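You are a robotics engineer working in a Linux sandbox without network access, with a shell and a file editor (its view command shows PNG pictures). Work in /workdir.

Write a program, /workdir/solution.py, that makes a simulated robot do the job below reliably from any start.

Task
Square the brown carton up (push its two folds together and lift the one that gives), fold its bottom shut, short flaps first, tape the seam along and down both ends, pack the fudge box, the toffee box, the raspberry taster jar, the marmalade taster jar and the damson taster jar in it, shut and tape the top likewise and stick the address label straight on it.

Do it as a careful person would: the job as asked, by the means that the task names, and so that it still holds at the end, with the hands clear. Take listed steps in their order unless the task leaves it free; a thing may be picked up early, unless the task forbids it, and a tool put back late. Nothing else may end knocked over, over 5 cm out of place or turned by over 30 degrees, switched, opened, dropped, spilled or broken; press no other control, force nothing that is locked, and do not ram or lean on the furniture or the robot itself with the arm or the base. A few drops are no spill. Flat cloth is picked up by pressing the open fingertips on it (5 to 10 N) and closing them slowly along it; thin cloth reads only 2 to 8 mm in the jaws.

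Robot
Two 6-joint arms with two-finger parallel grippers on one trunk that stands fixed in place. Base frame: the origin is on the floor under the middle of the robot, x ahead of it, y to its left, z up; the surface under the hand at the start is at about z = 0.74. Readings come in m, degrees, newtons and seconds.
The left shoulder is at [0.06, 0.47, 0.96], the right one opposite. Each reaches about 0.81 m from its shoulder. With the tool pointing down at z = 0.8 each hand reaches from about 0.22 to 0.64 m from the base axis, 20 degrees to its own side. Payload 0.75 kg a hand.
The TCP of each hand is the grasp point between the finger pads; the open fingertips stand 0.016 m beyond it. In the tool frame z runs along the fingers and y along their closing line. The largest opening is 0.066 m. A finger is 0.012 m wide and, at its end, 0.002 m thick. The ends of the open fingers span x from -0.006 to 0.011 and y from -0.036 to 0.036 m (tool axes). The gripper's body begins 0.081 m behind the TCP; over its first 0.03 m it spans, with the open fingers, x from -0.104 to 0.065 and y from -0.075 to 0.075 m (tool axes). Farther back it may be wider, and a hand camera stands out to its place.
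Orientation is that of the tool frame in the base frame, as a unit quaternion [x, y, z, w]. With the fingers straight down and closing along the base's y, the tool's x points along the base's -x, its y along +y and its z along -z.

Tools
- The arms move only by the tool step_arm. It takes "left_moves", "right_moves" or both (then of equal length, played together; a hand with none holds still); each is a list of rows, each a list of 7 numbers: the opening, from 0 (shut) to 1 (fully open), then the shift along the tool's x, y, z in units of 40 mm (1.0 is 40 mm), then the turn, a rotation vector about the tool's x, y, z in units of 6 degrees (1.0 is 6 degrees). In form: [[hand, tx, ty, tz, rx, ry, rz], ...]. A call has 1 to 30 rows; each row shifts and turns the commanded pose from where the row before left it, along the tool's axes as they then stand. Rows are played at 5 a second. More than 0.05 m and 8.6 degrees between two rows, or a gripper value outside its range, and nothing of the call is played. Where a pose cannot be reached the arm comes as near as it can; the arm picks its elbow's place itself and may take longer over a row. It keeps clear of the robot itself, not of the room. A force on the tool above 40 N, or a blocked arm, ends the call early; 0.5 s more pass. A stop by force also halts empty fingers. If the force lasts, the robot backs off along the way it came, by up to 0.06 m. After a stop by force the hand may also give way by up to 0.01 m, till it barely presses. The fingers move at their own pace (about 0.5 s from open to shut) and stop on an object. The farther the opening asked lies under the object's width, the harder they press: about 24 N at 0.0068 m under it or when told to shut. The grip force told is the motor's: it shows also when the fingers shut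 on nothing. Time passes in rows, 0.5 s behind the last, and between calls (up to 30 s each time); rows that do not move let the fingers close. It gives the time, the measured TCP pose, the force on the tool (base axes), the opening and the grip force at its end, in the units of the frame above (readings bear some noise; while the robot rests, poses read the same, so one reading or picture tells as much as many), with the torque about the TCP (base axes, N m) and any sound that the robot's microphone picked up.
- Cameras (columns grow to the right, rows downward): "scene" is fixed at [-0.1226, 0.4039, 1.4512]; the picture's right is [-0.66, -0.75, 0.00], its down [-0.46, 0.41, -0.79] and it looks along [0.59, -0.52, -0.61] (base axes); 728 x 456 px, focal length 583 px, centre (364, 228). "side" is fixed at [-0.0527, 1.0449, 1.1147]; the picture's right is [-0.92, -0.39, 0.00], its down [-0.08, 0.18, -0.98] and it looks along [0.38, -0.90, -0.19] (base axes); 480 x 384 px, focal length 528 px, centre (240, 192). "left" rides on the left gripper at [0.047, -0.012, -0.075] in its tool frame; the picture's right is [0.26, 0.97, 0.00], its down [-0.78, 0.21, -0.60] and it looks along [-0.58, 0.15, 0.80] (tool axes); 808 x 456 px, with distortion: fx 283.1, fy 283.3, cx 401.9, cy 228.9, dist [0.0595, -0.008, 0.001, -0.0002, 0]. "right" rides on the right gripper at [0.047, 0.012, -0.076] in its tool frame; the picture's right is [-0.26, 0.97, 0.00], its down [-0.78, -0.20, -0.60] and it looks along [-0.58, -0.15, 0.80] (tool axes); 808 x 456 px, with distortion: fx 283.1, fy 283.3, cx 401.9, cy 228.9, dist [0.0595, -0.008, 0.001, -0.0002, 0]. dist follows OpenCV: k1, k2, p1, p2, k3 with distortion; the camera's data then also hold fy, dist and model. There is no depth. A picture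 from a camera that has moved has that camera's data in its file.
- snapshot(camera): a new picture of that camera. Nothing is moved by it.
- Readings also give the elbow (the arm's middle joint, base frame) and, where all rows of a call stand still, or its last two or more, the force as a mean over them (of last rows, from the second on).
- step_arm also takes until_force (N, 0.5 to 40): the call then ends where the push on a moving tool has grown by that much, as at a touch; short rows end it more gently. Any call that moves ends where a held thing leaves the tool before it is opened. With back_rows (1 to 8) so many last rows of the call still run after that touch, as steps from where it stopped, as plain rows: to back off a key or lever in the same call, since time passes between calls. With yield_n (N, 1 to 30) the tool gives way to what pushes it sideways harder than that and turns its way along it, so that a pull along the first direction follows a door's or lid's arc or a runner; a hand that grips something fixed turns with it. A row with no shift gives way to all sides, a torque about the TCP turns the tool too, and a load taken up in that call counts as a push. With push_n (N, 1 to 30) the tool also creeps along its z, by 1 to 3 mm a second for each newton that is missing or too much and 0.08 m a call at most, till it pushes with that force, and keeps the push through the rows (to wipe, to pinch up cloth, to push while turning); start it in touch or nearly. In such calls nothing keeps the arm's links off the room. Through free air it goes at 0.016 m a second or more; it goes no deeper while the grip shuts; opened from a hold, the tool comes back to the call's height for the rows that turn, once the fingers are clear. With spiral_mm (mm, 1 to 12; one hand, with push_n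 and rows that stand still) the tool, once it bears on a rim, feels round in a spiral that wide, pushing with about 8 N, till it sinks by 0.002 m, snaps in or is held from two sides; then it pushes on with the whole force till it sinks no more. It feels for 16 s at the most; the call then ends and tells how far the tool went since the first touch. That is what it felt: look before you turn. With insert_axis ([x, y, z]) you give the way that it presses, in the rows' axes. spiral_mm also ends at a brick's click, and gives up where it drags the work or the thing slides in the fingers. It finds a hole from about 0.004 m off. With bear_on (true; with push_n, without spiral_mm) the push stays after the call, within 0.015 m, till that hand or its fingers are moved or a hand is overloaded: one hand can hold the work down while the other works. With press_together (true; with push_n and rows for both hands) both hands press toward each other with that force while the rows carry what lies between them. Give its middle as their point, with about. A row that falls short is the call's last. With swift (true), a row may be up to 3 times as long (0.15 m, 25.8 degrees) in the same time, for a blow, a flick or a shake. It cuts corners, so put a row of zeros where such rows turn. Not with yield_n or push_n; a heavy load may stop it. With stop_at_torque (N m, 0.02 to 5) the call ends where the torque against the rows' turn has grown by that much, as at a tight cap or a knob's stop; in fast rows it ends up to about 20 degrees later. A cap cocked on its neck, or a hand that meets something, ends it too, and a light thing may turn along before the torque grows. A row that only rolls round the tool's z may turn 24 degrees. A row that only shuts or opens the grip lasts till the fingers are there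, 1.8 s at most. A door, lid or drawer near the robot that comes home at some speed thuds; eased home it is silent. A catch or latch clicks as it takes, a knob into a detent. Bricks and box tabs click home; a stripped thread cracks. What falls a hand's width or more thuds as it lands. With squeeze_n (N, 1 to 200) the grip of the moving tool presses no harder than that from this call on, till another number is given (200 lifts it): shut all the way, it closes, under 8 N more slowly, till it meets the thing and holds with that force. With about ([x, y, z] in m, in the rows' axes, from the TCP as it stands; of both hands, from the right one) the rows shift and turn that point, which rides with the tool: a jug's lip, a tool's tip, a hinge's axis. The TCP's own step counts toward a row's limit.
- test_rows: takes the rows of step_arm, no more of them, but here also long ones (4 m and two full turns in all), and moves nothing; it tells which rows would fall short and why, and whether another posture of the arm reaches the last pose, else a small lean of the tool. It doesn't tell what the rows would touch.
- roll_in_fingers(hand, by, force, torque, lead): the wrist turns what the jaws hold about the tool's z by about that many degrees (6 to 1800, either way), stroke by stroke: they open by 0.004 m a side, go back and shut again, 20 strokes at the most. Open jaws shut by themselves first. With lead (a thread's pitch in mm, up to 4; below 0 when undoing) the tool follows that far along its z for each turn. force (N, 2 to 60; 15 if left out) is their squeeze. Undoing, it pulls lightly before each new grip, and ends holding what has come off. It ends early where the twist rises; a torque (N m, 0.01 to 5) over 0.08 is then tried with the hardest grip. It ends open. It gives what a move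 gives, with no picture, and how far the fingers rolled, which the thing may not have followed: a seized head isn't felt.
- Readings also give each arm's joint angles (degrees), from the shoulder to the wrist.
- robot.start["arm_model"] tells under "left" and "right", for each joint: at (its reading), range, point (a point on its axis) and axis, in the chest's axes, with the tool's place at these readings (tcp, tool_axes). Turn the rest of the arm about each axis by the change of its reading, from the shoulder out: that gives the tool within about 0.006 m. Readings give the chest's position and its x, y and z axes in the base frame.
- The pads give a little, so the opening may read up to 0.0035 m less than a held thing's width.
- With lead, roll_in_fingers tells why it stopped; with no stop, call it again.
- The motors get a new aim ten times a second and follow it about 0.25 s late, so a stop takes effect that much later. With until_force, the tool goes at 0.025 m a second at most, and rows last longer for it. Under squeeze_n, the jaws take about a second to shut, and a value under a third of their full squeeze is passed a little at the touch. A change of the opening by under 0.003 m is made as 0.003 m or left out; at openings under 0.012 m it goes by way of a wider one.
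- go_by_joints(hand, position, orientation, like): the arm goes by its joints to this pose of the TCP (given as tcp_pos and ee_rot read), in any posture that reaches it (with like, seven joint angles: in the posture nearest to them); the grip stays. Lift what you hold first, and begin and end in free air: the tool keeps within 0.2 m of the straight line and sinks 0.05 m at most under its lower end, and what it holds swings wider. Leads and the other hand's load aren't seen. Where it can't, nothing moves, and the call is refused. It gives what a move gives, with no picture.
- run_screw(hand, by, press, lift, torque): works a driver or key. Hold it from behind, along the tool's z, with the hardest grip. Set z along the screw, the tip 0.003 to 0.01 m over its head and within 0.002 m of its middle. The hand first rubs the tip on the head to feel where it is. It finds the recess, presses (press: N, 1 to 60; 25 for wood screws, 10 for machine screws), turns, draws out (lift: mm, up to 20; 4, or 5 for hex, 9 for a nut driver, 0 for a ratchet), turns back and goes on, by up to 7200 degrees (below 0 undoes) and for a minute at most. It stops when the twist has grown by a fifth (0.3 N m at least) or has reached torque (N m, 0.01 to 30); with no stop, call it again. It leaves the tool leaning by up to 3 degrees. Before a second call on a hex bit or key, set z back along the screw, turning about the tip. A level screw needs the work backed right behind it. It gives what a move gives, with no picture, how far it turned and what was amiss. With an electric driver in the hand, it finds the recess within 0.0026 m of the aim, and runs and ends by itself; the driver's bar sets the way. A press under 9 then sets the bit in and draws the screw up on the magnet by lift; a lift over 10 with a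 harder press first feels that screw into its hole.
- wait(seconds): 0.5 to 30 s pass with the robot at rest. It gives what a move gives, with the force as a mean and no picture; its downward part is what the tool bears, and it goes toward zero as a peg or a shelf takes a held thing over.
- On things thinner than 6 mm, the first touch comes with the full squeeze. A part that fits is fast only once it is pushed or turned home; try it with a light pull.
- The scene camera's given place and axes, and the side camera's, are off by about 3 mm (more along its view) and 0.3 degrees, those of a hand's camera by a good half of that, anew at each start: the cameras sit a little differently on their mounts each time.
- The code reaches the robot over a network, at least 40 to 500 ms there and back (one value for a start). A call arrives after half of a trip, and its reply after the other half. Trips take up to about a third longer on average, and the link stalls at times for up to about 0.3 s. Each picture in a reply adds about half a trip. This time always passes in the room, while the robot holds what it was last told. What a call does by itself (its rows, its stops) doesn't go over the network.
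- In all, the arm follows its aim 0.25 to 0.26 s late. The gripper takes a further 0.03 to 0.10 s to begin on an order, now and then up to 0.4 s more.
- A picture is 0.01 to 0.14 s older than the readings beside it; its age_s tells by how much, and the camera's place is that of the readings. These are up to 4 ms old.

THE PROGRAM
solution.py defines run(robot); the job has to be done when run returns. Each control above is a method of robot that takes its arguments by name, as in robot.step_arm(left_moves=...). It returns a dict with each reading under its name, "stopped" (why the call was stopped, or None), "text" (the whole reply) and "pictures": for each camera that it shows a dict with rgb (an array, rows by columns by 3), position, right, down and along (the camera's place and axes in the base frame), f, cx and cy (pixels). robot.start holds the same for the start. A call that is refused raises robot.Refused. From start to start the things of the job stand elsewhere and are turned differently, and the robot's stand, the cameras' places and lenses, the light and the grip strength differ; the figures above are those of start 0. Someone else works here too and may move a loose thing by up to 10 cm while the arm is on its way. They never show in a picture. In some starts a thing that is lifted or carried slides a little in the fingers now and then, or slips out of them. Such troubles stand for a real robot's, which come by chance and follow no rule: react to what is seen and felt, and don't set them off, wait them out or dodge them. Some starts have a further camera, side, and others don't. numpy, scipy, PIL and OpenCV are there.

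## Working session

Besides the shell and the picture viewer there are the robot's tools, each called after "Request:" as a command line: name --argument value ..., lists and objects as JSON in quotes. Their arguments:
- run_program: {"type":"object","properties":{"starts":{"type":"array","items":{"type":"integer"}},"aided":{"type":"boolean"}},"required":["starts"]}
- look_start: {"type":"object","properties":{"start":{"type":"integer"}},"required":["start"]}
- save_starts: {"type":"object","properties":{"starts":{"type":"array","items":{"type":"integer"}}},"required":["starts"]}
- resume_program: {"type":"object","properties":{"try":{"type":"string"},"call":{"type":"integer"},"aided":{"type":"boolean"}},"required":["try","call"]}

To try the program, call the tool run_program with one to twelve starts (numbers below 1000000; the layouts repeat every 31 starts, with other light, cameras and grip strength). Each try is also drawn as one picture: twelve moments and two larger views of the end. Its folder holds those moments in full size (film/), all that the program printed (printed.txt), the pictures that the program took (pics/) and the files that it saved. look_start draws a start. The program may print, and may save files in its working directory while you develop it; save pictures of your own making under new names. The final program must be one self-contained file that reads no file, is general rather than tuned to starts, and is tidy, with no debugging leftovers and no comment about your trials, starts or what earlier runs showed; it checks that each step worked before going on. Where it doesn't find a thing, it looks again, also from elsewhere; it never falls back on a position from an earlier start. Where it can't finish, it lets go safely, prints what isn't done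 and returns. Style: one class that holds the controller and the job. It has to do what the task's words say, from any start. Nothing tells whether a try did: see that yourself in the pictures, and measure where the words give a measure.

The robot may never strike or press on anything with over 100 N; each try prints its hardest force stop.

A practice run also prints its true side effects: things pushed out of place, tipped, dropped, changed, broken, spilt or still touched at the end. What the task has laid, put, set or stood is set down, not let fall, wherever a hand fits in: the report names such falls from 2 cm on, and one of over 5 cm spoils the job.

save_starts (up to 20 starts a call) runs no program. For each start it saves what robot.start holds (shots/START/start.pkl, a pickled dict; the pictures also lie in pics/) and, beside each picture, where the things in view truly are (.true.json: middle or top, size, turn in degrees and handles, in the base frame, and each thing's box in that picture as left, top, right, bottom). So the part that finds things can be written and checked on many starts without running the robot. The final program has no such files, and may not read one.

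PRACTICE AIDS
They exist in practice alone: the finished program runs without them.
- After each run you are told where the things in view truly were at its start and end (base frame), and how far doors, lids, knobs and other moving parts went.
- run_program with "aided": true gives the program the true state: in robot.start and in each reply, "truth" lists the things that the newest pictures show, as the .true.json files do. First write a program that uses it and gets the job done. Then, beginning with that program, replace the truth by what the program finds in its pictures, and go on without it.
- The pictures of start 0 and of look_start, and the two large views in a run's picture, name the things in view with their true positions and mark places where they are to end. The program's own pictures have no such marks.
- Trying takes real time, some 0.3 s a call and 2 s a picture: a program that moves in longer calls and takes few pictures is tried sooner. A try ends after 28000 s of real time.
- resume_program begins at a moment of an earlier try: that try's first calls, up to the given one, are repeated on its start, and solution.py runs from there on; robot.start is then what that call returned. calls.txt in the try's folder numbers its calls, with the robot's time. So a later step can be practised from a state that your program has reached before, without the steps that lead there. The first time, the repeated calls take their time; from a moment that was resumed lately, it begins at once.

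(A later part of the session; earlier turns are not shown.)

```bash
cd /workdir; cat src/a_head.py src/b_ctrl.py
```

```text
"""Erects a carton, packs it, tapes it shut and labels it with two soft-jointed arms."""
import math
from collections import namedtuple

import cv2
import numpy as np
from scipy.spatial.transform import Rotation

X, Y, Z = np.eye(3)
HANDS = ('left', 'right')
SIDE = {'left': 1.0, 'right': -1.0}         # sign of y on the hand's own side

# The arm: six joints from the shoulder out.
LOW = np.radians([-170, -100, 5, -170, 10, -170])
HIGH = np.radians([170, 66, 170, 170, 123, 170])
PLAY = np.radians([0.15, 0.65, 0.48, 0.25, 0.28, 0.28])    # lag that friction leaves in each joint
STIFFNESS = np.array([100.0, 265.0, 240.0, 15.0, 37.0, 10.0])    # N m per radian
UPPER_ARM, FOREARM, WRIST = np.array([0.06, 0.0, 0.3]), 0.3, 0.1997
FLANGE = np.array([[0, 0, 1.0], [0, 1, 0], [-1, 0, 0]])
SPAN, TIP = 0.066, 0.016                    # largest opening; fingertips beyond the TCP

TABLE = 0.74
LENGTH, WIDTH, DEPTH, FLAP, BOARD = 0.21, 0.15, 0.101, 0.076, 0.0035      # the carton

PACKING, TAPING, TAPING_YAW = np.array([0.37, 0.0]), np.array([0.365, -0.095]), 49.0    # where it is worked on

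# Its flaps: the way out, the hinge's distance from the middle and its depth under the rim.
FLAPS = {'left': (Y, LENGTH / 2, 0.004), 'right': (-Y, LENGTH / 2, 0.004),
         'far': (X, WIDTH / 2, 0.0), 'near': (-X, WIDTH / 2, 0.0)}

# The tape gun in its own frame: x from the handle to the nose, y toward the blade.
ROLLER, HANDLE = np.array([0.141, -0.051, 0.0]), np.array([-0.050, -0.0165, -0.008])
GUN_TILT = 37       # of the fingers toward its nose

# What is packed: length, width and height, and the squeeze that it bears.
Good = namedtuple('Good', 'size squeeze')
JAR = (0.044, 0.044, 0.042)
GOODS = {'fudge box': Good((0.085, 0.042, 0.028), 10), 'toffee box': Good((0.075, 0.045, 0.034), 10),
         'raspberry taster jar': Good(JAR, 18), 'marmalade taster jar': Good(JAR, 18), 'damson taster jar': Good(JAR, 18)}
HOLD, FLOOR = 0.014, -0.097     # the fingertips under a thing's top; the carton's floor under its rim

# A place for the tool: position, axes, opening (None keeps it) and the force it is to exert.
Aim = namedtuple('Aim', 'p R grip push', defaults=(None, (0.0, 0.0, 0.0)))
Block = namedtuple('Block', 'centre R half')


def unit(v):
    v = np.asarray(v, float)
    return v / np.linalg.norm(v)


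def turn(axis, degrees):
    return cv2.Rodrigues(unit(axis) * math.radians(degrees))[0]


def exp(vector):
    return cv2.Rodrigues(np.asarray(vector, float))[0]


def log(R):
    return Rotation.from_matrix(R).as_rotvec()


def frame(z, x=None, y=None):
    """Axes with the given z, and x or y as near as may be to the given one."""
    z = unit(z)
    if y is not None:
        x = np.cross(y, z)
    x = unit(x - z * np.dot(x, z))
    return np.column_stack([x, np.cross(z, x), z])


def sin(degrees):
    return math.sin(math.radians(degrees))


def cos(degrees):
    return math.cos(math.radians(degrees))


def spin(axis, angle):
    """Rotation about the x, y or z axis (0, 1, 2), in radians."""
    c, s, R = math.cos(angle), math.sin(angle), np.eye(3)
    i, j = (axis + 1) % 3, (axis + 2) % 3
    R[i, i], R[i, j], R[j, i], R[j, j] = c, -s, s, c
    return R


def shoulder(hand):
    return np.array([0.06, 0.47 * SIDE[hand], 0.96])


def linkage(hand, q):
    """TCP, tool axes, and a point on and the direction of each joint's axis."""
    s, base = -SIDE[hand], shoulder(hand)
    waist = spin(2, s * q[0])
    elbow = base + waist @ spin(1, q[1]) @ UPPER_ARM
    forearm = waist @ spin(1, q[1] + q[2] - math.pi / 2)
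    wrist = elbow + forearm[:, 0] * FOREARM
    rolled = forearm @ spin(0, s * q[3])
    R = rolled @ spin(1, q[4]) @ spin(0, s * q[5]) @ FLANGE
    points = np.array([base, base, elbow, wrist, wrist, wrist])
    axes = np.array([s * Z, waist[:, 1], waist[:, 1], s * forearm[:, 0], rolled[:, 1], s * R[:, 2]])
    return wrist + R[:, 2] * WRIST, R, points, axes


def forward(hand, q):
    return linkage(hand, q)[:2]


def inverse(hand, p, R):
    """Joint angles for a tool pose, or None where it is out of reach."""
    s, w = -SIDE[hand], p - R[:, 2] * WRIST - shoulder(hand)
    upper, crank = np.linalg.norm(UPPER_ARM), math.atan2(UPPER_ARM[0], UPPER_ARM[2])
    c = (w @ w - upper ** 2 - FOREARM ** 2) / (2 * upper * FOREARM)
    if abs(c) > 1:
        return None
    bend = math.acos(c)
    lean = math.atan2(math.hypot(w[0], w[1]), w[2]) - math.atan2(FOREARM * math.sin(bend), upper + FOREARM * c)
    heading = math.atan2(w[1], w[0])
    M = (spin(2, heading) @ spin(1, lean + bend - math.pi / 2)).T @ R @ FLANGE.T
    return np.array([s * heading, lean - crank, bend + crank, s * math.atan2(M[1, 0], -M[2, 0]),
                     math.acos(np.clip(M[0, 0], -1, 1)), s * math.atan2(M[0, 1], M[0, 2])])


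def leeway(q):
    """Degrees to the nearest joint limit; the stretched elbow counts as one."""
    if q is None:
        return -90.0
    return math.degrees(min((q - LOW).min(), (HIGH - q).min(), q[2] - 0.45))


def shell(x, y, z, pitch=0.014):
    """Points on the faces of a box with the given extents."""
    axes = [np.linspace(a, b, max(2, math.ceil((b - a) / pitch) + 1)) for a, b in (x, y, z)]
    grid = np.stack(np.meshgrid(*axes, indexing='ij'), -1).reshape(-1, 3)
    return grid[((grid == grid.min(0)) | (grid == grid.max(0))).any(1)]


def hand_shape(opening):
    """Points on the gripper and its cameras, in the tool frame."""
    half = opening * SPAN / 2
    parts = [shell((-0.038, 0.022), (-0.075, 0.075), (-0.100, -0.077), 0.02),
             shell((0.040, 0.066), (-0.030, 0.030), (-0.097, -0.073), 0.03),
             shell((-0.104, -0.060), (-0.022, 0.022), (-0.135, -0.088), 0.025),
             shell((-0.035, 0.035), (-0.035, 0.035), (-0.225, -0.100), 0.036)]
    for z in np.linspace(TIP, -0.068, 8):
        low, high, thick = (np.interp(-z, [-TIP, 0.02, 0.045], v) for v in
                            ([-0.004, -0.018, -0.028], [0.010, 0.021, 0.028], [0.002, 0.020, 0.027]))
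        parts.append([[x, s * (half + y), z] for x in (low, high) for y in (0.001, thick) for s in (1, -1)])
    return np.vstack(parts)


def gap(points, block):
    """Signed distance of each point from a block."""
    d = np.abs((points - block.centre) @ block.R) - block.half
    return np.linalg.norm(np.maximum(d, 0), axis=-1) + np.minimum(d.max(-1), 0)


def between(a, b, t):
    return Aim(a.p + (b.p - a.p) * t, a.R @ exp(log(a.R.T @ b.R) * t), b.grip,
               np.multiply(a.push, 1 - t) + np.multiply(b.push, t))


def shifted(aim, by, **changes):
    return aim._replace(p=aim.p + by, **changes)


GUN = np.vstack([shell((-0.153, -0.03), (-0.03, -0.004), (-0.02, 0.02), 0.02),
                 shell((0.06, 0.153), (-0.063, -0.02), (-0.029, 0.029), 0.02),
                 [[0.032 + 0.055 * cos(a), 0.0075 + 0.055 * sin(a), z] for a in range(0, 360, 20) for z in (-0.029, 0.029)]])
SHAPES = [hand_shape(k / 4) for k in range(5)]
REACH = np.array([0.5, 0.5, 0.4, 0.2, 0.22, 0.11])      # how far the tool sweeps for a radian of each joint


class Job:
    def __init__(self, robot):
        self.robot, self.reading = robot, robot.start
        self.offset = {h: np.zeros(6) for h in HANDS}       # true joint angles less their readings
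        self.command = {h: self.joints(h) for h in HANDS}   # what the robot holds, as it reads joints
        self.lag = {h: np.zeros(6) for h in HANDS}          # which way each joint moved last
        self.trim = {h: np.zeros(6) for h in HANDS}
        self.aim = {h: Aim(*self.pose(h), 1.0) for h in HANDS}
        self.contact = {h: Z * TIP for h in HANDS}          # where a hand exerts its force, in its own frame
        self.load = {h: np.empty((0, 3)) for h in HANDS}    # points on what a hand carries
        self.blocks = {'table': Block(np.array([0.5, 0, TABLE - 0.5]), np.eye(3), np.array([1, 1.5, 0.5])),
                       'stand': Block(np.array([-0.22, 0, 0.33]), np.eye(3), np.array([0.4, 0.6, 0.5]))}
        self.random = np.random.default_rng(0)

    # ---------------------------------------------------------------- moving the arms

    def joints(self, hand):
        return np.radians(np.delete(self.reading[hand + '_joint angles'], 2))

    def pose(self, hand):
        """Where the tool truly is."""
        return forward(hand, self.joints(hand) + self.offset[hand])

    def point(self, hand, on_tool):
        p, R = self.pose(hand)
        return p + R @ on_tool

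    def behind(self, hand):
        """How far the fingertips, or the working end of what they hold, stay behind their aim."""
        aim, contact = self.aim[hand], self.contact[hand]
        return aim.p + aim.R @ contact - self.point(hand, contact)

    def width(self, hand):
        return self.reading[hand + '_width']

    def solve(self, hand, aim):
        q = inverse(hand, aim.p, aim.R)
        if leeway(q) < -12 or (q < LOW - 0.06).any() or (q > HIGH + 0.05).any():
            raise RuntimeError(f'the {hand} hand cannot reach {np.round(aim.p, 3)}')
        return q

    def rows(self, hand, path):
        """Rows for step_arm that lead the joints by their friction and by the force to be exerted."""
        before, rows = self.solve(hand, self.aim[hand]), []
        for aim in path:
            q = self.solve(hand, aim)
            self.lag[hand] = np.clip(self.lag[hand] + (q - before) / 0.003, -1, 1)
            p, R, points, axes = linkage(hand, q)
            torque = np.cross(axes, p + R @ self.contact[hand] - points) @ aim.push
            command = q - self.offset[hand] + self.lag[hand] * PLAY + self.trim[hand] + torque / STIFFNESS
            grip = self.aim[hand].grip if aim.grip is None else aim.grip
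            (p0, R0), (p1, R1) = forward(hand, self.command[hand]), forward(hand, command)
            rows.append([grip, *(R0.T @ (p1 - p0) / 0.04), *(np.degrees(log(R0.T @ R1)) / 6)])
            self.command[hand], self.aim[hand], before = command, aim._replace(grip=grip), q
        return np.array(rows)

    def follow(self, paths, **options):
        """Plays a path for each hand given. Returns why the robot stopped early, or None."""
        count = max(map(len, paths.values()))
        rows = {h: self.rows(h, path + path[-1:] * (count - len(path))) for h, path in paths.items()}
        size = np.max([[np.linalg.norm(r[:, 1:4], axis=1) / 1.2, np.linalg.norm(r[:, 4:], axis=1) / 1.4]
                       for r in rows.values()], axis=(0, 1))
        parts = np.maximum(1, np.ceil(size)).astype(int)
        for h in rows:
            rows[h] = np.array([piece for row, n in zip(rows[h], parts) for piece in self.split(row, n)])
        for first in range(0, parts.sum(), 30):
            moves = {h + '_moves': r[first:first + 30].tolist() for h, r in rows.items()}
            self.reading = self.robot.step_arm(**moves, **options)
            if self.reading['stopped'] or 'commanded pose is now' in self.reading['text']:
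                for h in HANDS:
                    self.command[h], self.lag[h], self.trim[h] = self.joints(h), np.zeros(6), np.zeros(6)
                    self.aim[h] = Aim(*self.pose(h), self.aim[h].grip)
                return self.reading['stopped'] or 'fell short'
        return None

    @staticmethod
    def split(row, count):
        step = exp(np.radians(row[4:]) * 6 / count).T
        return [[row[0], *(np.linalg.matrix_power(step, k) @ row[1:4] / count), *(row[4:] / count)]
                for k in range(count)]

    def move(self, speed=0.15, hold=0, options=None, **aims):
        """Straight moves through an aim or a list of aims for each hand given, in step with each other."""
        aims = {h: a if isinstance(a, list) else [a] for h, a in aims.items()}
        paths, last = {h: [] for h in aims}, dict(self.aim)
        for k in range(max(map(len, aims.values()))):
            goal = {h: a[min(k, len(a) - 1)] for h, a in aims.items()}
            count = max(math.ceil(max(np.linalg.norm(a.p - last[h].p) * 5 / speed,
                                      np.linalg.norm(log(last[h].R.T @ a.R)) / min(0.13, 0.04 + speed),
                                      np.linalg.norm(np.subtract(a.push, last[h].push)) / 3, 0.5))
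                        for h, a in goal.items())
            for h, a in goal.items():
                paths[h] += [between(last[h], a, (i + 1) / count) for i in range(count)]
            last = goal
        return self.follow({h: p + p[-1:] * hold for h, p in paths.items()}, **(options or {}))

    def settle(self, *hands, within=0.0015):
        """Takes out what the joints still lag behind their aim in free air."""
        for _ in range(3):
            late = [h for h in hands if np.linalg.norm(self.behind(h)) > within]
            if not late:
                return
            for h in late:
                error = self.solve(h, self.aim[h]) - self.joints(h) - self.offset[h]
                error[np.abs(error) < 0.0012] = 0
                same = np.sign(error) * self.lag[h] > 0.5
                self.trim[h] = np.clip(self.trim[h] + 0.8 * error * same, -0.03, 0.03)
                self.lag[h] = np.where(error == 0, self.lag[h], np.sign(error))
            self.follow({h: [self.aim[h]] * 2 for h in late})

    def grip(self, hand, opening, **options):
        self.follow({hand: [self.aim[hand]._replace(grip=opening)] * 3}, **options)

    def body(self, hand, q, opening=1.0):
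        """Points on the hand, its load and its arm, and the radius round each."""
        p, R, joints, _ = linkage(hand, q)
        shape = np.vstack([SHAPES[round(opening * 4)], self.load[hand]])
        t = np.linspace(0, 1, 9)[:, None]
        arm = np.vstack([joints[2] + (joints[3] - joints[2]) * t, joints[2] + (joints[1] - joints[2]) * t[:5]])
        return np.vstack([p + shape @ R.T, arm]), np.r_[np.zeros(len(shape)), np.full(len(arm), 0.035)]

    def clearance(self, hand, q, opening=1.0, ignore=(), other=None):
        """Least distance of an arm from the known things and from the other arm at its joints `other`."""
        points, radius = self.body(hand, q, opening)
        least = min((gap(points, b) - radius).min() for name, b in self.blocks.items() if name not in ignore)
        if other is not None:
            theirs, their_radius = self.body(HANDS[hand == 'left'], other)
            apart = np.linalg.norm(points[::3, None] - theirs[::3], axis=2) - radius[::3, None] - their_radius[::3]
            least = min(least, apart.min() - 0.025)
        return least

    def route(self, hand, goal, other):
        """Joint angles along a way clear of things, found by growing two trees toward each other."""
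        start, opening = self.solve(hand, self.aim[hand]), self.aim[hand].grip
        ends = [(q, self.clearance(hand, q, opening, other=other) - 0.003) for q in (start, goal)]

        def free(a, b):
            for t in np.linspace(1, 0, 1 + math.ceil(np.linalg.norm((b - a) * REACH) / 0.015 + 1e-9))[:-1]:
                q = a + (b - a) * t
                need = min(0.025, *(c + 0.1 * np.linalg.norm((q - end) * REACH) for end, c in ends))
                if self.clearance(hand, q, opening, other=other) < need:
                    return False
            return True

        way, trees = [start, goal] if free(start, goal) else None, ([[start]], [[goal]])
        for attempt in range(1500):
            if way:
                break
            own, far = trees[attempt % 2], trees[1 - attempt % 2]
            branch = own[self.random.integers(len(own))]
            q = np.clip(branch[-1] + self.random.normal(0, 0.05, 6) / REACH + [0, -0.1, 0, 0, 0, 0], LOW, HIGH)
            if leeway(q) >= 0 and free(branch[-1], q):
                own.append(branch + [q])
                near = min(far, key=lambda b: np.linalg.norm((b[-1] - q) * REACH))
                if free(q, near[-1]):
                    way = (own[-1] + near[::-1])[::-1 if attempt % 2 else 1]
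        if not way:
            raise RuntimeError(f'no clear way for the {hand} arm')
        short = [0]
        while short[-1] < len(way) - 1:
            i = short[-1]
            short.append(next(j for j in range(len(way) - 1, i, -1) if j == i + 1 or free(way[i], way[j])))
        path = []
        for a, b in zip(short, short[1:]):
            step = way[b] - way[a]
            (p0, R0), (p1, R1) = forward(hand, way[a]), forward(hand, way[b])
            count = math.ceil(max(np.linalg.norm(p1 - p0) / 0.04, np.linalg.norm(log(R0.T @ R1)) / 0.125,
                                  np.abs(step).max() / 0.14, 0.5))
            path += [way[a] + step * (k + 1) / count for k in range(count)]
        return path

    def travel(self, **aims):
        """Takes each hand given to its aim through free air; both at once where they keep apart."""
        here = {h: self.solve(h, self.aim[h]) for h in HANDS}
        there = {h: self.solve(h, a) for h, a in aims.items()}
        ways = {h: self.route(h, q, here[HANDS[h == 'left']] if len(aims) == 1 else None) for h, q in there.items()}
        if len(ways) == 2:
            count = max(map(len, ways.values()))
            a, b = (w + w[-1:] * (count - len(w)) for w in (ways['left'], ways['right']))
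            least = min(0.01, self.clearance('left', a[-1], other=b[-1]), self.clearance('left', a[0], other=b[0]))
            if any(self.clearance('left', p, other=q) < min(least, self.clearance('left', p)) - 0.005
                   for p, q in zip(a, b)):
                return [self.travel(**{h: aim}) for h, aim in aims.items()][-1]
        for h in ways:
            self.trim[h] = np.zeros(6)
        return self.follow({h: [Aim(*forward(h, q), aims[h].grip) for q in way] + [aims[h]] for h, way in ways.items()})
```

```bash
cd /workdir; cat src/e_carton.py src/f_shut.py src/g_tape.py
```

```text
    # ---------------------------------------------------------------- the carton

    def edge_aim(self, hand, y, z, push=(0, 0, 0)):
        """Shut fingers leaning so that one edge of their tips leads toward the carton, that edge at y, z."""
        if hand == 'left':
            R, edge = frame([0, -sin(45), -cos(45)], x=-X), np.array([0.003, -0.002, TIP])
        else:
            R, edge = frame([0, sin(38), -cos(38)], x=-Y), np.array([-0.004, 0, TIP])
        return Aim(np.array([self.work[0], y, z]) - R @ edge, R, 0.0, push)

    def fold_aims(self, hinge, opened, force):
        """Both hands on the folds of the carton, opened by so many degrees; `hinge` is the edge it stands on."""
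        right, left = min(opened, 84), max(0, opened - 84)
        near = np.array([0, hinge + LENGTH * cos(left), TABLE + BOARD + LENGTH * sin(left)])
        far = np.array([0, hinge - WIDTH * cos(right), TABLE + BOARD + WIDTH * sin(right)])
        push = unit(near - far) * force
        return self.edge_aim('left', *near[1:], -push), self.edge_aim('right', *far[1:], push)

    def bend(self, hinge, first, last, force):
        aims = [self.fold_aims(hinge, a, force(a)) for a in np.linspace(first, last, 2 + int(abs(last - first) / 5))]
        return self.move(0.07, left=[a for a, _ in aims], right=[b for _, b in aims])

    def clamp_aims(self, centre, yaw, pitch, leans=(0, 0), apart=0.0, force=0.0):
        """Open fingertips on both short walls; at pitch 0 they are level and the hand cameras face down."""
        aims, along = {}, turn(Z, yaw) @ Y
        for h, lean in zip(HANDS, leans):
            s = SIDE[h]
            R = turn(Z, yaw) @ turn(Y, pitch) @ turn(X, s * lean) @ frame(-s * Y, x=-Z)
            tips = centre + s * along * (LENGTH / 2 + BOARD + apart + 0.007 * abs(sin(lean)))
            aims[h] = Aim(tips - R @ [0.003, 0, TIP], R, 1.0, -s * along * force)
        return aims

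    def on_carton(self, along, across, up):
        """A point given from the middle of the carton's rim: along the seam, across it and up."""
        return self.rim + turn(Z, self.yaw) @ [across, along, up]

    def tool(self, tilt_across, tilt_along, heading):
        """Tool axes in the carton's frame: pointing down, turned by the heading, then leant toward +x and +y."""
        lean = np.radians([-tilt_along, tilt_across, 0])
        return turn(Z, self.yaw) @ exp(lean) @ turn(Z, heading) @ frame(-Z, x=-X)

    def on_flap(self, flap, angle, radius, aside=0.0):
        """A point on the outer face of a flap that is folded in by the angle, and the face's normal."""
        out, half, sunk = FLAPS[flap]
        along, normal = Z * cos(angle) - out * sin(angle), out * cos(angle) + Z * sin(angle)
        point = out * half - Z * sunk + along * radius + normal * BOARD + np.abs(np.cross(Z, out)) * aside
        return self.rim + turn(Z, self.yaw) @ point, turn(Z, self.yaw) @ normal

    def push_aim(self, flap, angle, radius, aside, R, grip, force=0.0):
        """The foremost corner of the fingertips on a flap, with their middle at that radius."""
        point, normal = self.on_flap(flap, angle, radius, aside)
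        corners = np.array([[x, y * (grip * SPAN / 2 + 0.002), 0] for x in (-0.007, 0.007) for y in (-1, 1)]) @ R.T
        return Aim(point - R @ [0.003, 0, TIP] - normal * (corners @ normal).min(), R, grip, -force * normal)

    def pull_aim(self, flap, angle, radius, aside, R, force=0.0):
        """Open fingers astride a flap, the tip of the outer one on it."""
        point, normal = self.on_flap(flap, angle, radius, aside)
        outer = np.sign(R[:, 1] @ turn(Z, self.yaw) @ FLAPS[flap][0])
        return Aim(point - R @ [0.003, outer * SPAN / 2, TIP], R, 1.0, -force * normal)

    def pinch_aim(self, flap, angle, radius, aside, R, grip, push=(0, 0, 0)):
        """Fingers on both faces of a flap and turned with it; R is for the upright flap."""
        point, normal = self.on_flap(flap, angle, radius, aside)
        R = turn(np.cross(turn(Z, self.yaw) @ FLAPS[flap][0], Z), angle) @ R
        return Aim(point - normal * BOARD / 2 - R @ [0.003, 0, TIP], R, grip, push)

    def sweep(self, speed, poses, **more):
        """Both hands through a list of aims for the two."""
        return self.move(speed, **{h: [pose[h] for pose in poses] for h in HANDS}, **more)

    def finger_aim(self, hand, point, push=(0, 0, 0), grip=0.0):
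        """Fingertips at a point, the tool leaning toward its shoulder no more than the reach needs."""
        out = unit((point - shoulder(hand)) * [1, 1, 0])
        frames = [frame(out * sin(tilt) - Z * cos(tilt), x=-out - Z) for tilt in range(0, 55, 3)]
        aims = [Aim(point - R @ [0.003, 0, TIP], R, grip, push) for R in frames]
        return max(aims, key=lambda a: min(leeway(inverse(hand, a.p, a.R)), 12) - a.R[2, 2])

    def slide_flat(self, centre, yaw, goal):
        """Draws the flat carton to the goal, square to the robot, under a fingertip of each hand."""
        def spots(t, height, force):
            middle, along = centre + (goal - centre) * t, turn(Z, yaw * (1 - t)) @ Y
            return {h: self.finger_aim(h, middle + along * SIDE[h] * 0.13 + Z * height, -Z * force) for h in HANDS}
        self.travel(**spots(0, 0.05, 0))
        self.move(0.08, **spots(0, 0.008, 0))
        self.move(hold=1, **spots(0, 0.008, 7))
        self.move(0.08, hold=1, **spots(1, 0.008, 7))
        self.move(**spots(1, 0.008, 0))
        self.move(**spots(1, 0.06, 0))


    def shut_short_flaps(self):
        """Both are bent well past level; then the right hand's open fingers hold the two down."""
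        def both(angle, force=0.0):
            lean = np.interp(angle, [0, 90, 135], [35, 32, 19])
            return {h: self.push_aim(h, angle, 0.046, 0, self.tool(-5, SIDE[h] * lean, 0), 0.0, force) for h in HANDS}
        self.travel(**both(-25))
        self.move(0.08, **both(-12))
        self.settle(*HANDS)
        self.mark('at short flaps')
        self.sweep(0.05, [both(0), *[both(angle, 5) for angle in range(15, 91, 15)]])
        self.mark('short')
        self.sweep(0.05, [both(angle, 5) for angle in range(105, 136, 15)], hold=2)
        self.mark('short2')
        self.sweep(0.08, [both(110, 2), both(85), both(60)])
        self.mark('short3')
        R = self.tool(10, -10, 0)
        hold = Aim(self.on_carton(0.007, 0.01, -0.018) - R @ [0.003, 0, TIP], R, 1.0)
        self.move(left=shifted(self.aim['left'], self.way(0.07, 0, 0.03)), right=shifted(hold, Z * 0.05))
        self.settle('right')
        self.move(0.05, right=[hold._replace(push=-Z * 2), hold._replace(push=-Z * 6)])
        self.mark('handed over')

    def shut_near_flap(self, flared):
        """The left hand breaks the crease with a pinch; the right one takes over and presses the flap down."""
        aside = self.way(0.06, 0, 0.015)

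        def pinch(angle, grip, force=0):
            return self.pinch_aim('near', angle, 0.054, 0.07, self.tool(*self.P2), grip, -Z * force)

        def push(angle, force=0):
            return self.push_aim('near', angle, 0.06, -0.012, self.tool(-22, -32, -42), 0.0, force)
        self.travel(left=shifted(pinch(-flared, 0.8), aside))
        self.move(0.08, left=pinch(-flared, 0.8))
        self.settle('left')
        self.grip('left', 0)
        self.mark('pinched')
        self.move(0.05, left=[pinch(a, 0, 4) for a in np.linspace(-flared, 48, 8)[1:]])
        self.mark('creased')
        right = self.aim['right']._replace(push=(0, 0, 0))
        self.move(0.1, right=[shifted(right, Z * 0.02), shifted(right, Z * 0.1), shifted(push(42), Z * 0.06), push(36)])
        self.move(0.05, right=push(48, 5), left=pinch(48, 0))
        self.mark('taken over')
        self.grip('left', 0.2)
        self.move(0.1, left=shifted(pinch(48, 0.2), aside))
        self.move(0.05, right=[push(75, 7), push(90, 16)])
        self.mark('near shut')

    def shut_far_flap(self, flared):
        """The left hand draws the last flap in and ends astride the seam."""
        def pull(angle, radius, force=0, down=0):
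            aim = self.pull_aim('far', angle, radius, 0.06, self.tool(max(0, -angle) * 0.4, self.P3, -90), force)
            return aim._replace(push=aim.push - Z * down)
        self.travel(left=shifted(pull(-flared - 18, 0.056), Z * 0.05))
        self.move(0.08, left=pull(-flared - 15, 0.056))
        self.mark('at far')
        self.move(0.05, left=[pull(-flared, 0.056), *[pull(a, 0.054, 6, 4) for a in np.linspace(15 - flared, 15, 3)],
                              pull(45, 0.05, 7, 3), pull(70, 0.047, 8), pull(90, 0.042, 12)])
        self.move(0.08, left=self.aim['left']._replace(push=-Z * 16),
                  right=shifted(self.aim['right'], self.way(-0.04, -0.04, 0.07), push=(0, 0, 0)))
        self.mark('shut')

    P1, P2, P3 = (0, 50, -90), (0, 70, 90), 25

    def way(self, along, across, up):
        return turn(Z, self.yaw) @ [across, along, up]

    def mark(self, tag):
        pass

    def shift_carton(self, goal, yaw):
        """Takes the carton by the top of its near flap and draws it to the goal."""
        start, first = self.rim, self.yaw

        def pinch(t, grip):
            self.rim, self.yaw = start + np.r_[goal - start[:2], 0] * t, first + (yaw - first) * t
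            return self.pinch_aim('near', 0, 0.052, 0, self.tool(0, -25, 90), grip)
        self.travel(right=shifted(pinch(0, 0.6), Z * 0.05))
        self.move(0.08, right=pinch(0, 0.6))
        self.settle('right')
        self.grip('right', 0)
        self.move(0.08, right=[shifted(pinch(t, 0), Z * 0.003) for t in np.linspace(0, 1, 5)])
        self.move(right=pinch(1, 0))
        self.settle('right')
        self.grip('right', 0.6)
        self.move(right=shifted(pinch(1, 0.6), Z * 0.05))
        self.mark('shifted')

    # ---------------------------------------------------------------- taping

    def hold_gun(self, twist=0.0):
        """Notes how the gun lies in the right hand; it twists about the edge of the fingertips."""
        seat = frame([sin(GUN_TILT + 4), 0, -cos(GUN_TILT + 4)], x=X).T
        points = (np.vstack([ROLLER, GUN]) - HANDLE) @ seat.T
        points = (points - Z * TIP / 2) @ turn(X, twist).T + Z * TIP / 2
        self.gun_axes, self.contact['right'], self.load['right'] = turn(X, twist) @ seat, points[0], points[1:]

    def take_gun(self, centre, yaw):
        axes = turn(Z, yaw)
        self.gun_home = grasp = Aim(centre + axes @ HANDLE, axes @ frame([sin(GUN_TILT), 0, -cos(GUN_TILT)], x=X), 0.8)
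        self.travel(right=shifted(grasp, Z * 0.07))
        self.move(0.08, right=grasp)
        self.settle('right')
        self.grip('right', 0)
        self.blocks.pop('gun', None)
        self.hold_gun()
        self.gun_width = self.width('right')
        self.move(0.08, right=shifted(self.aim['right'], Z * 0.1))
        self.mark('gun taken')

    def gun_aim(self, along, up, lean):
        """The roller's middle over the seam; a positive lean points the nose along it."""
        R = turn(Z, self.yaw) @ turn(X, lean) @ np.column_stack([-Z, -Y, -X]) @ self.gun_axes.T
        return Aim(self.on_carton(along, 0, up) - R @ self.contact['right'], R, 0.0)

    def heard(self):
        return self.reading['text'].partition('heard:')[2].partition('\n')[0]

    def dab(self, places, normal, force, sense):
        """Presses the roller on place after place (along, up, lean); rolled under load, the gun would slip.

        It still twists a little, the way that `sense` tells, and prises the jaws apart by as much."""
        press, sunk = force * (normal - Z * 0.3 * (1 + normal[2])), 0.0
        for place in places:
            for _ in range(3):
                aim = shifted(self.gun_aim(*place), normal * sunk, push=press / 12)
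                self.move(0.05, hold=2, right=[aim, aim, aim._replace(push=press)])
                self.note(place)
                meant = aim.p + aim.R @ self.contact['right']
                self.hold_gun(sense * 6.5 * max(0.0, (self.width('right') - self.gun_width) * 1000 - 0.1) ** 0.72)
                astray = self.point('right', self.contact['right']) - meant
                sunk = np.clip(sunk + astray @ normal, -0.015, 0.01)
                self.move(right=aim)
                if abs(astray @ normal) < 0.004 and abs(astray[2]) < 0.009:
                    break
        self.move(0.05, right=shifted(self.aim['right'], -normal * 0.006, push=(0, 0, 0)))

    def note(self, *a):
        pass

    def tape_seam(self):
        end, along = LENGTH / 2 + 0.014, self.way(1, 0, 0)
        self.travel(right=self.gun_aim(-end - 0.04, -0.045, 56))
        self.move(0.05, right=self.gun_aim(-end - 0.01, -0.05, 56))
        self.settle('right')
        self.dab([(-end, up, 57) for up in np.linspace(-0.05, -0.006, 5)], along, 6, 1)
        self.mark('first end')
        self.move(0.05, right=[self.gun_aim(*place) for place in (
            (-end - 0.004, 0.018, 40), (-0.1, 0.022, 15), (-0.099, 0.02, -10))])
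        self.settle('right')
        self.dab([(a, 0.011, -10) for a in np.linspace(-0.099, -0.055, 5)], -Z, 9, 1)
        self.mark('begun')
        left, beside = self.aim['left']._replace(push=(0, 0, 0)), self.push_aim('far', 90, 0.02, 0.03, self.tool(32, 10, 0), 0.0)
        self.move(left=[left, shifted(left, self.way(0.03, 0, 0.04)), shifted(left, self.way(0.03, 0.08, 0.04)),
                        shifted(beside, Z * 0.04), beside, beside._replace(push=-Z * 10)])
        self.dab([(a, 0.011, -10) for a in np.linspace(-0.043, 0.097, 13)], -Z, 9, 1)
        self.mark('top')
        self.move(0.05, right=[self.gun_aim(*place) for place in (
            (0.11, 0.02, -25), (end + 0.01, 0.014, -48), (end + 0.008, -0.004, -68))])
        self.settle('right')
        self.dab([(end, up, -69 - up * 150) for up in np.linspace(-0.004, -0.048, 5)], -along, 6, -1)
        self.mark('last end')
        self.move(0.08, right=[self.gun_aim(*place) for place in ((end + 0.02, -0.02, -50), (end + 0.035, 0.04, -15), (0.1, 0.08, 0))])
        self.hold_gun()
        left = self.aim['left']._replace(push=(0, 0, 0))
        self.move(left=[left, shifted(left, self.way(0, 0.02, 0.06))])

    def return_gun(self):
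        """Lays the gun down where it was; its nose touches first, and it turns level in the fingers."""
        home = self.gun_home._replace(grip=0.0)
        self.travel(right=shifted(home, Z * 0.08))
        self.move(0.08, right=shifted(home, Z * 0.035))
        self.settle('right')
        self.move(0.03, right=home, hold=2)
        self.mark('gun down')
        self.grip('right', 0.8)
        self.contact['right'], self.load['right'] = Z * TIP, np.empty((0, 3))
        self.move(0.08, right=shifted(self.aim['right'], Z * 0.08))
```

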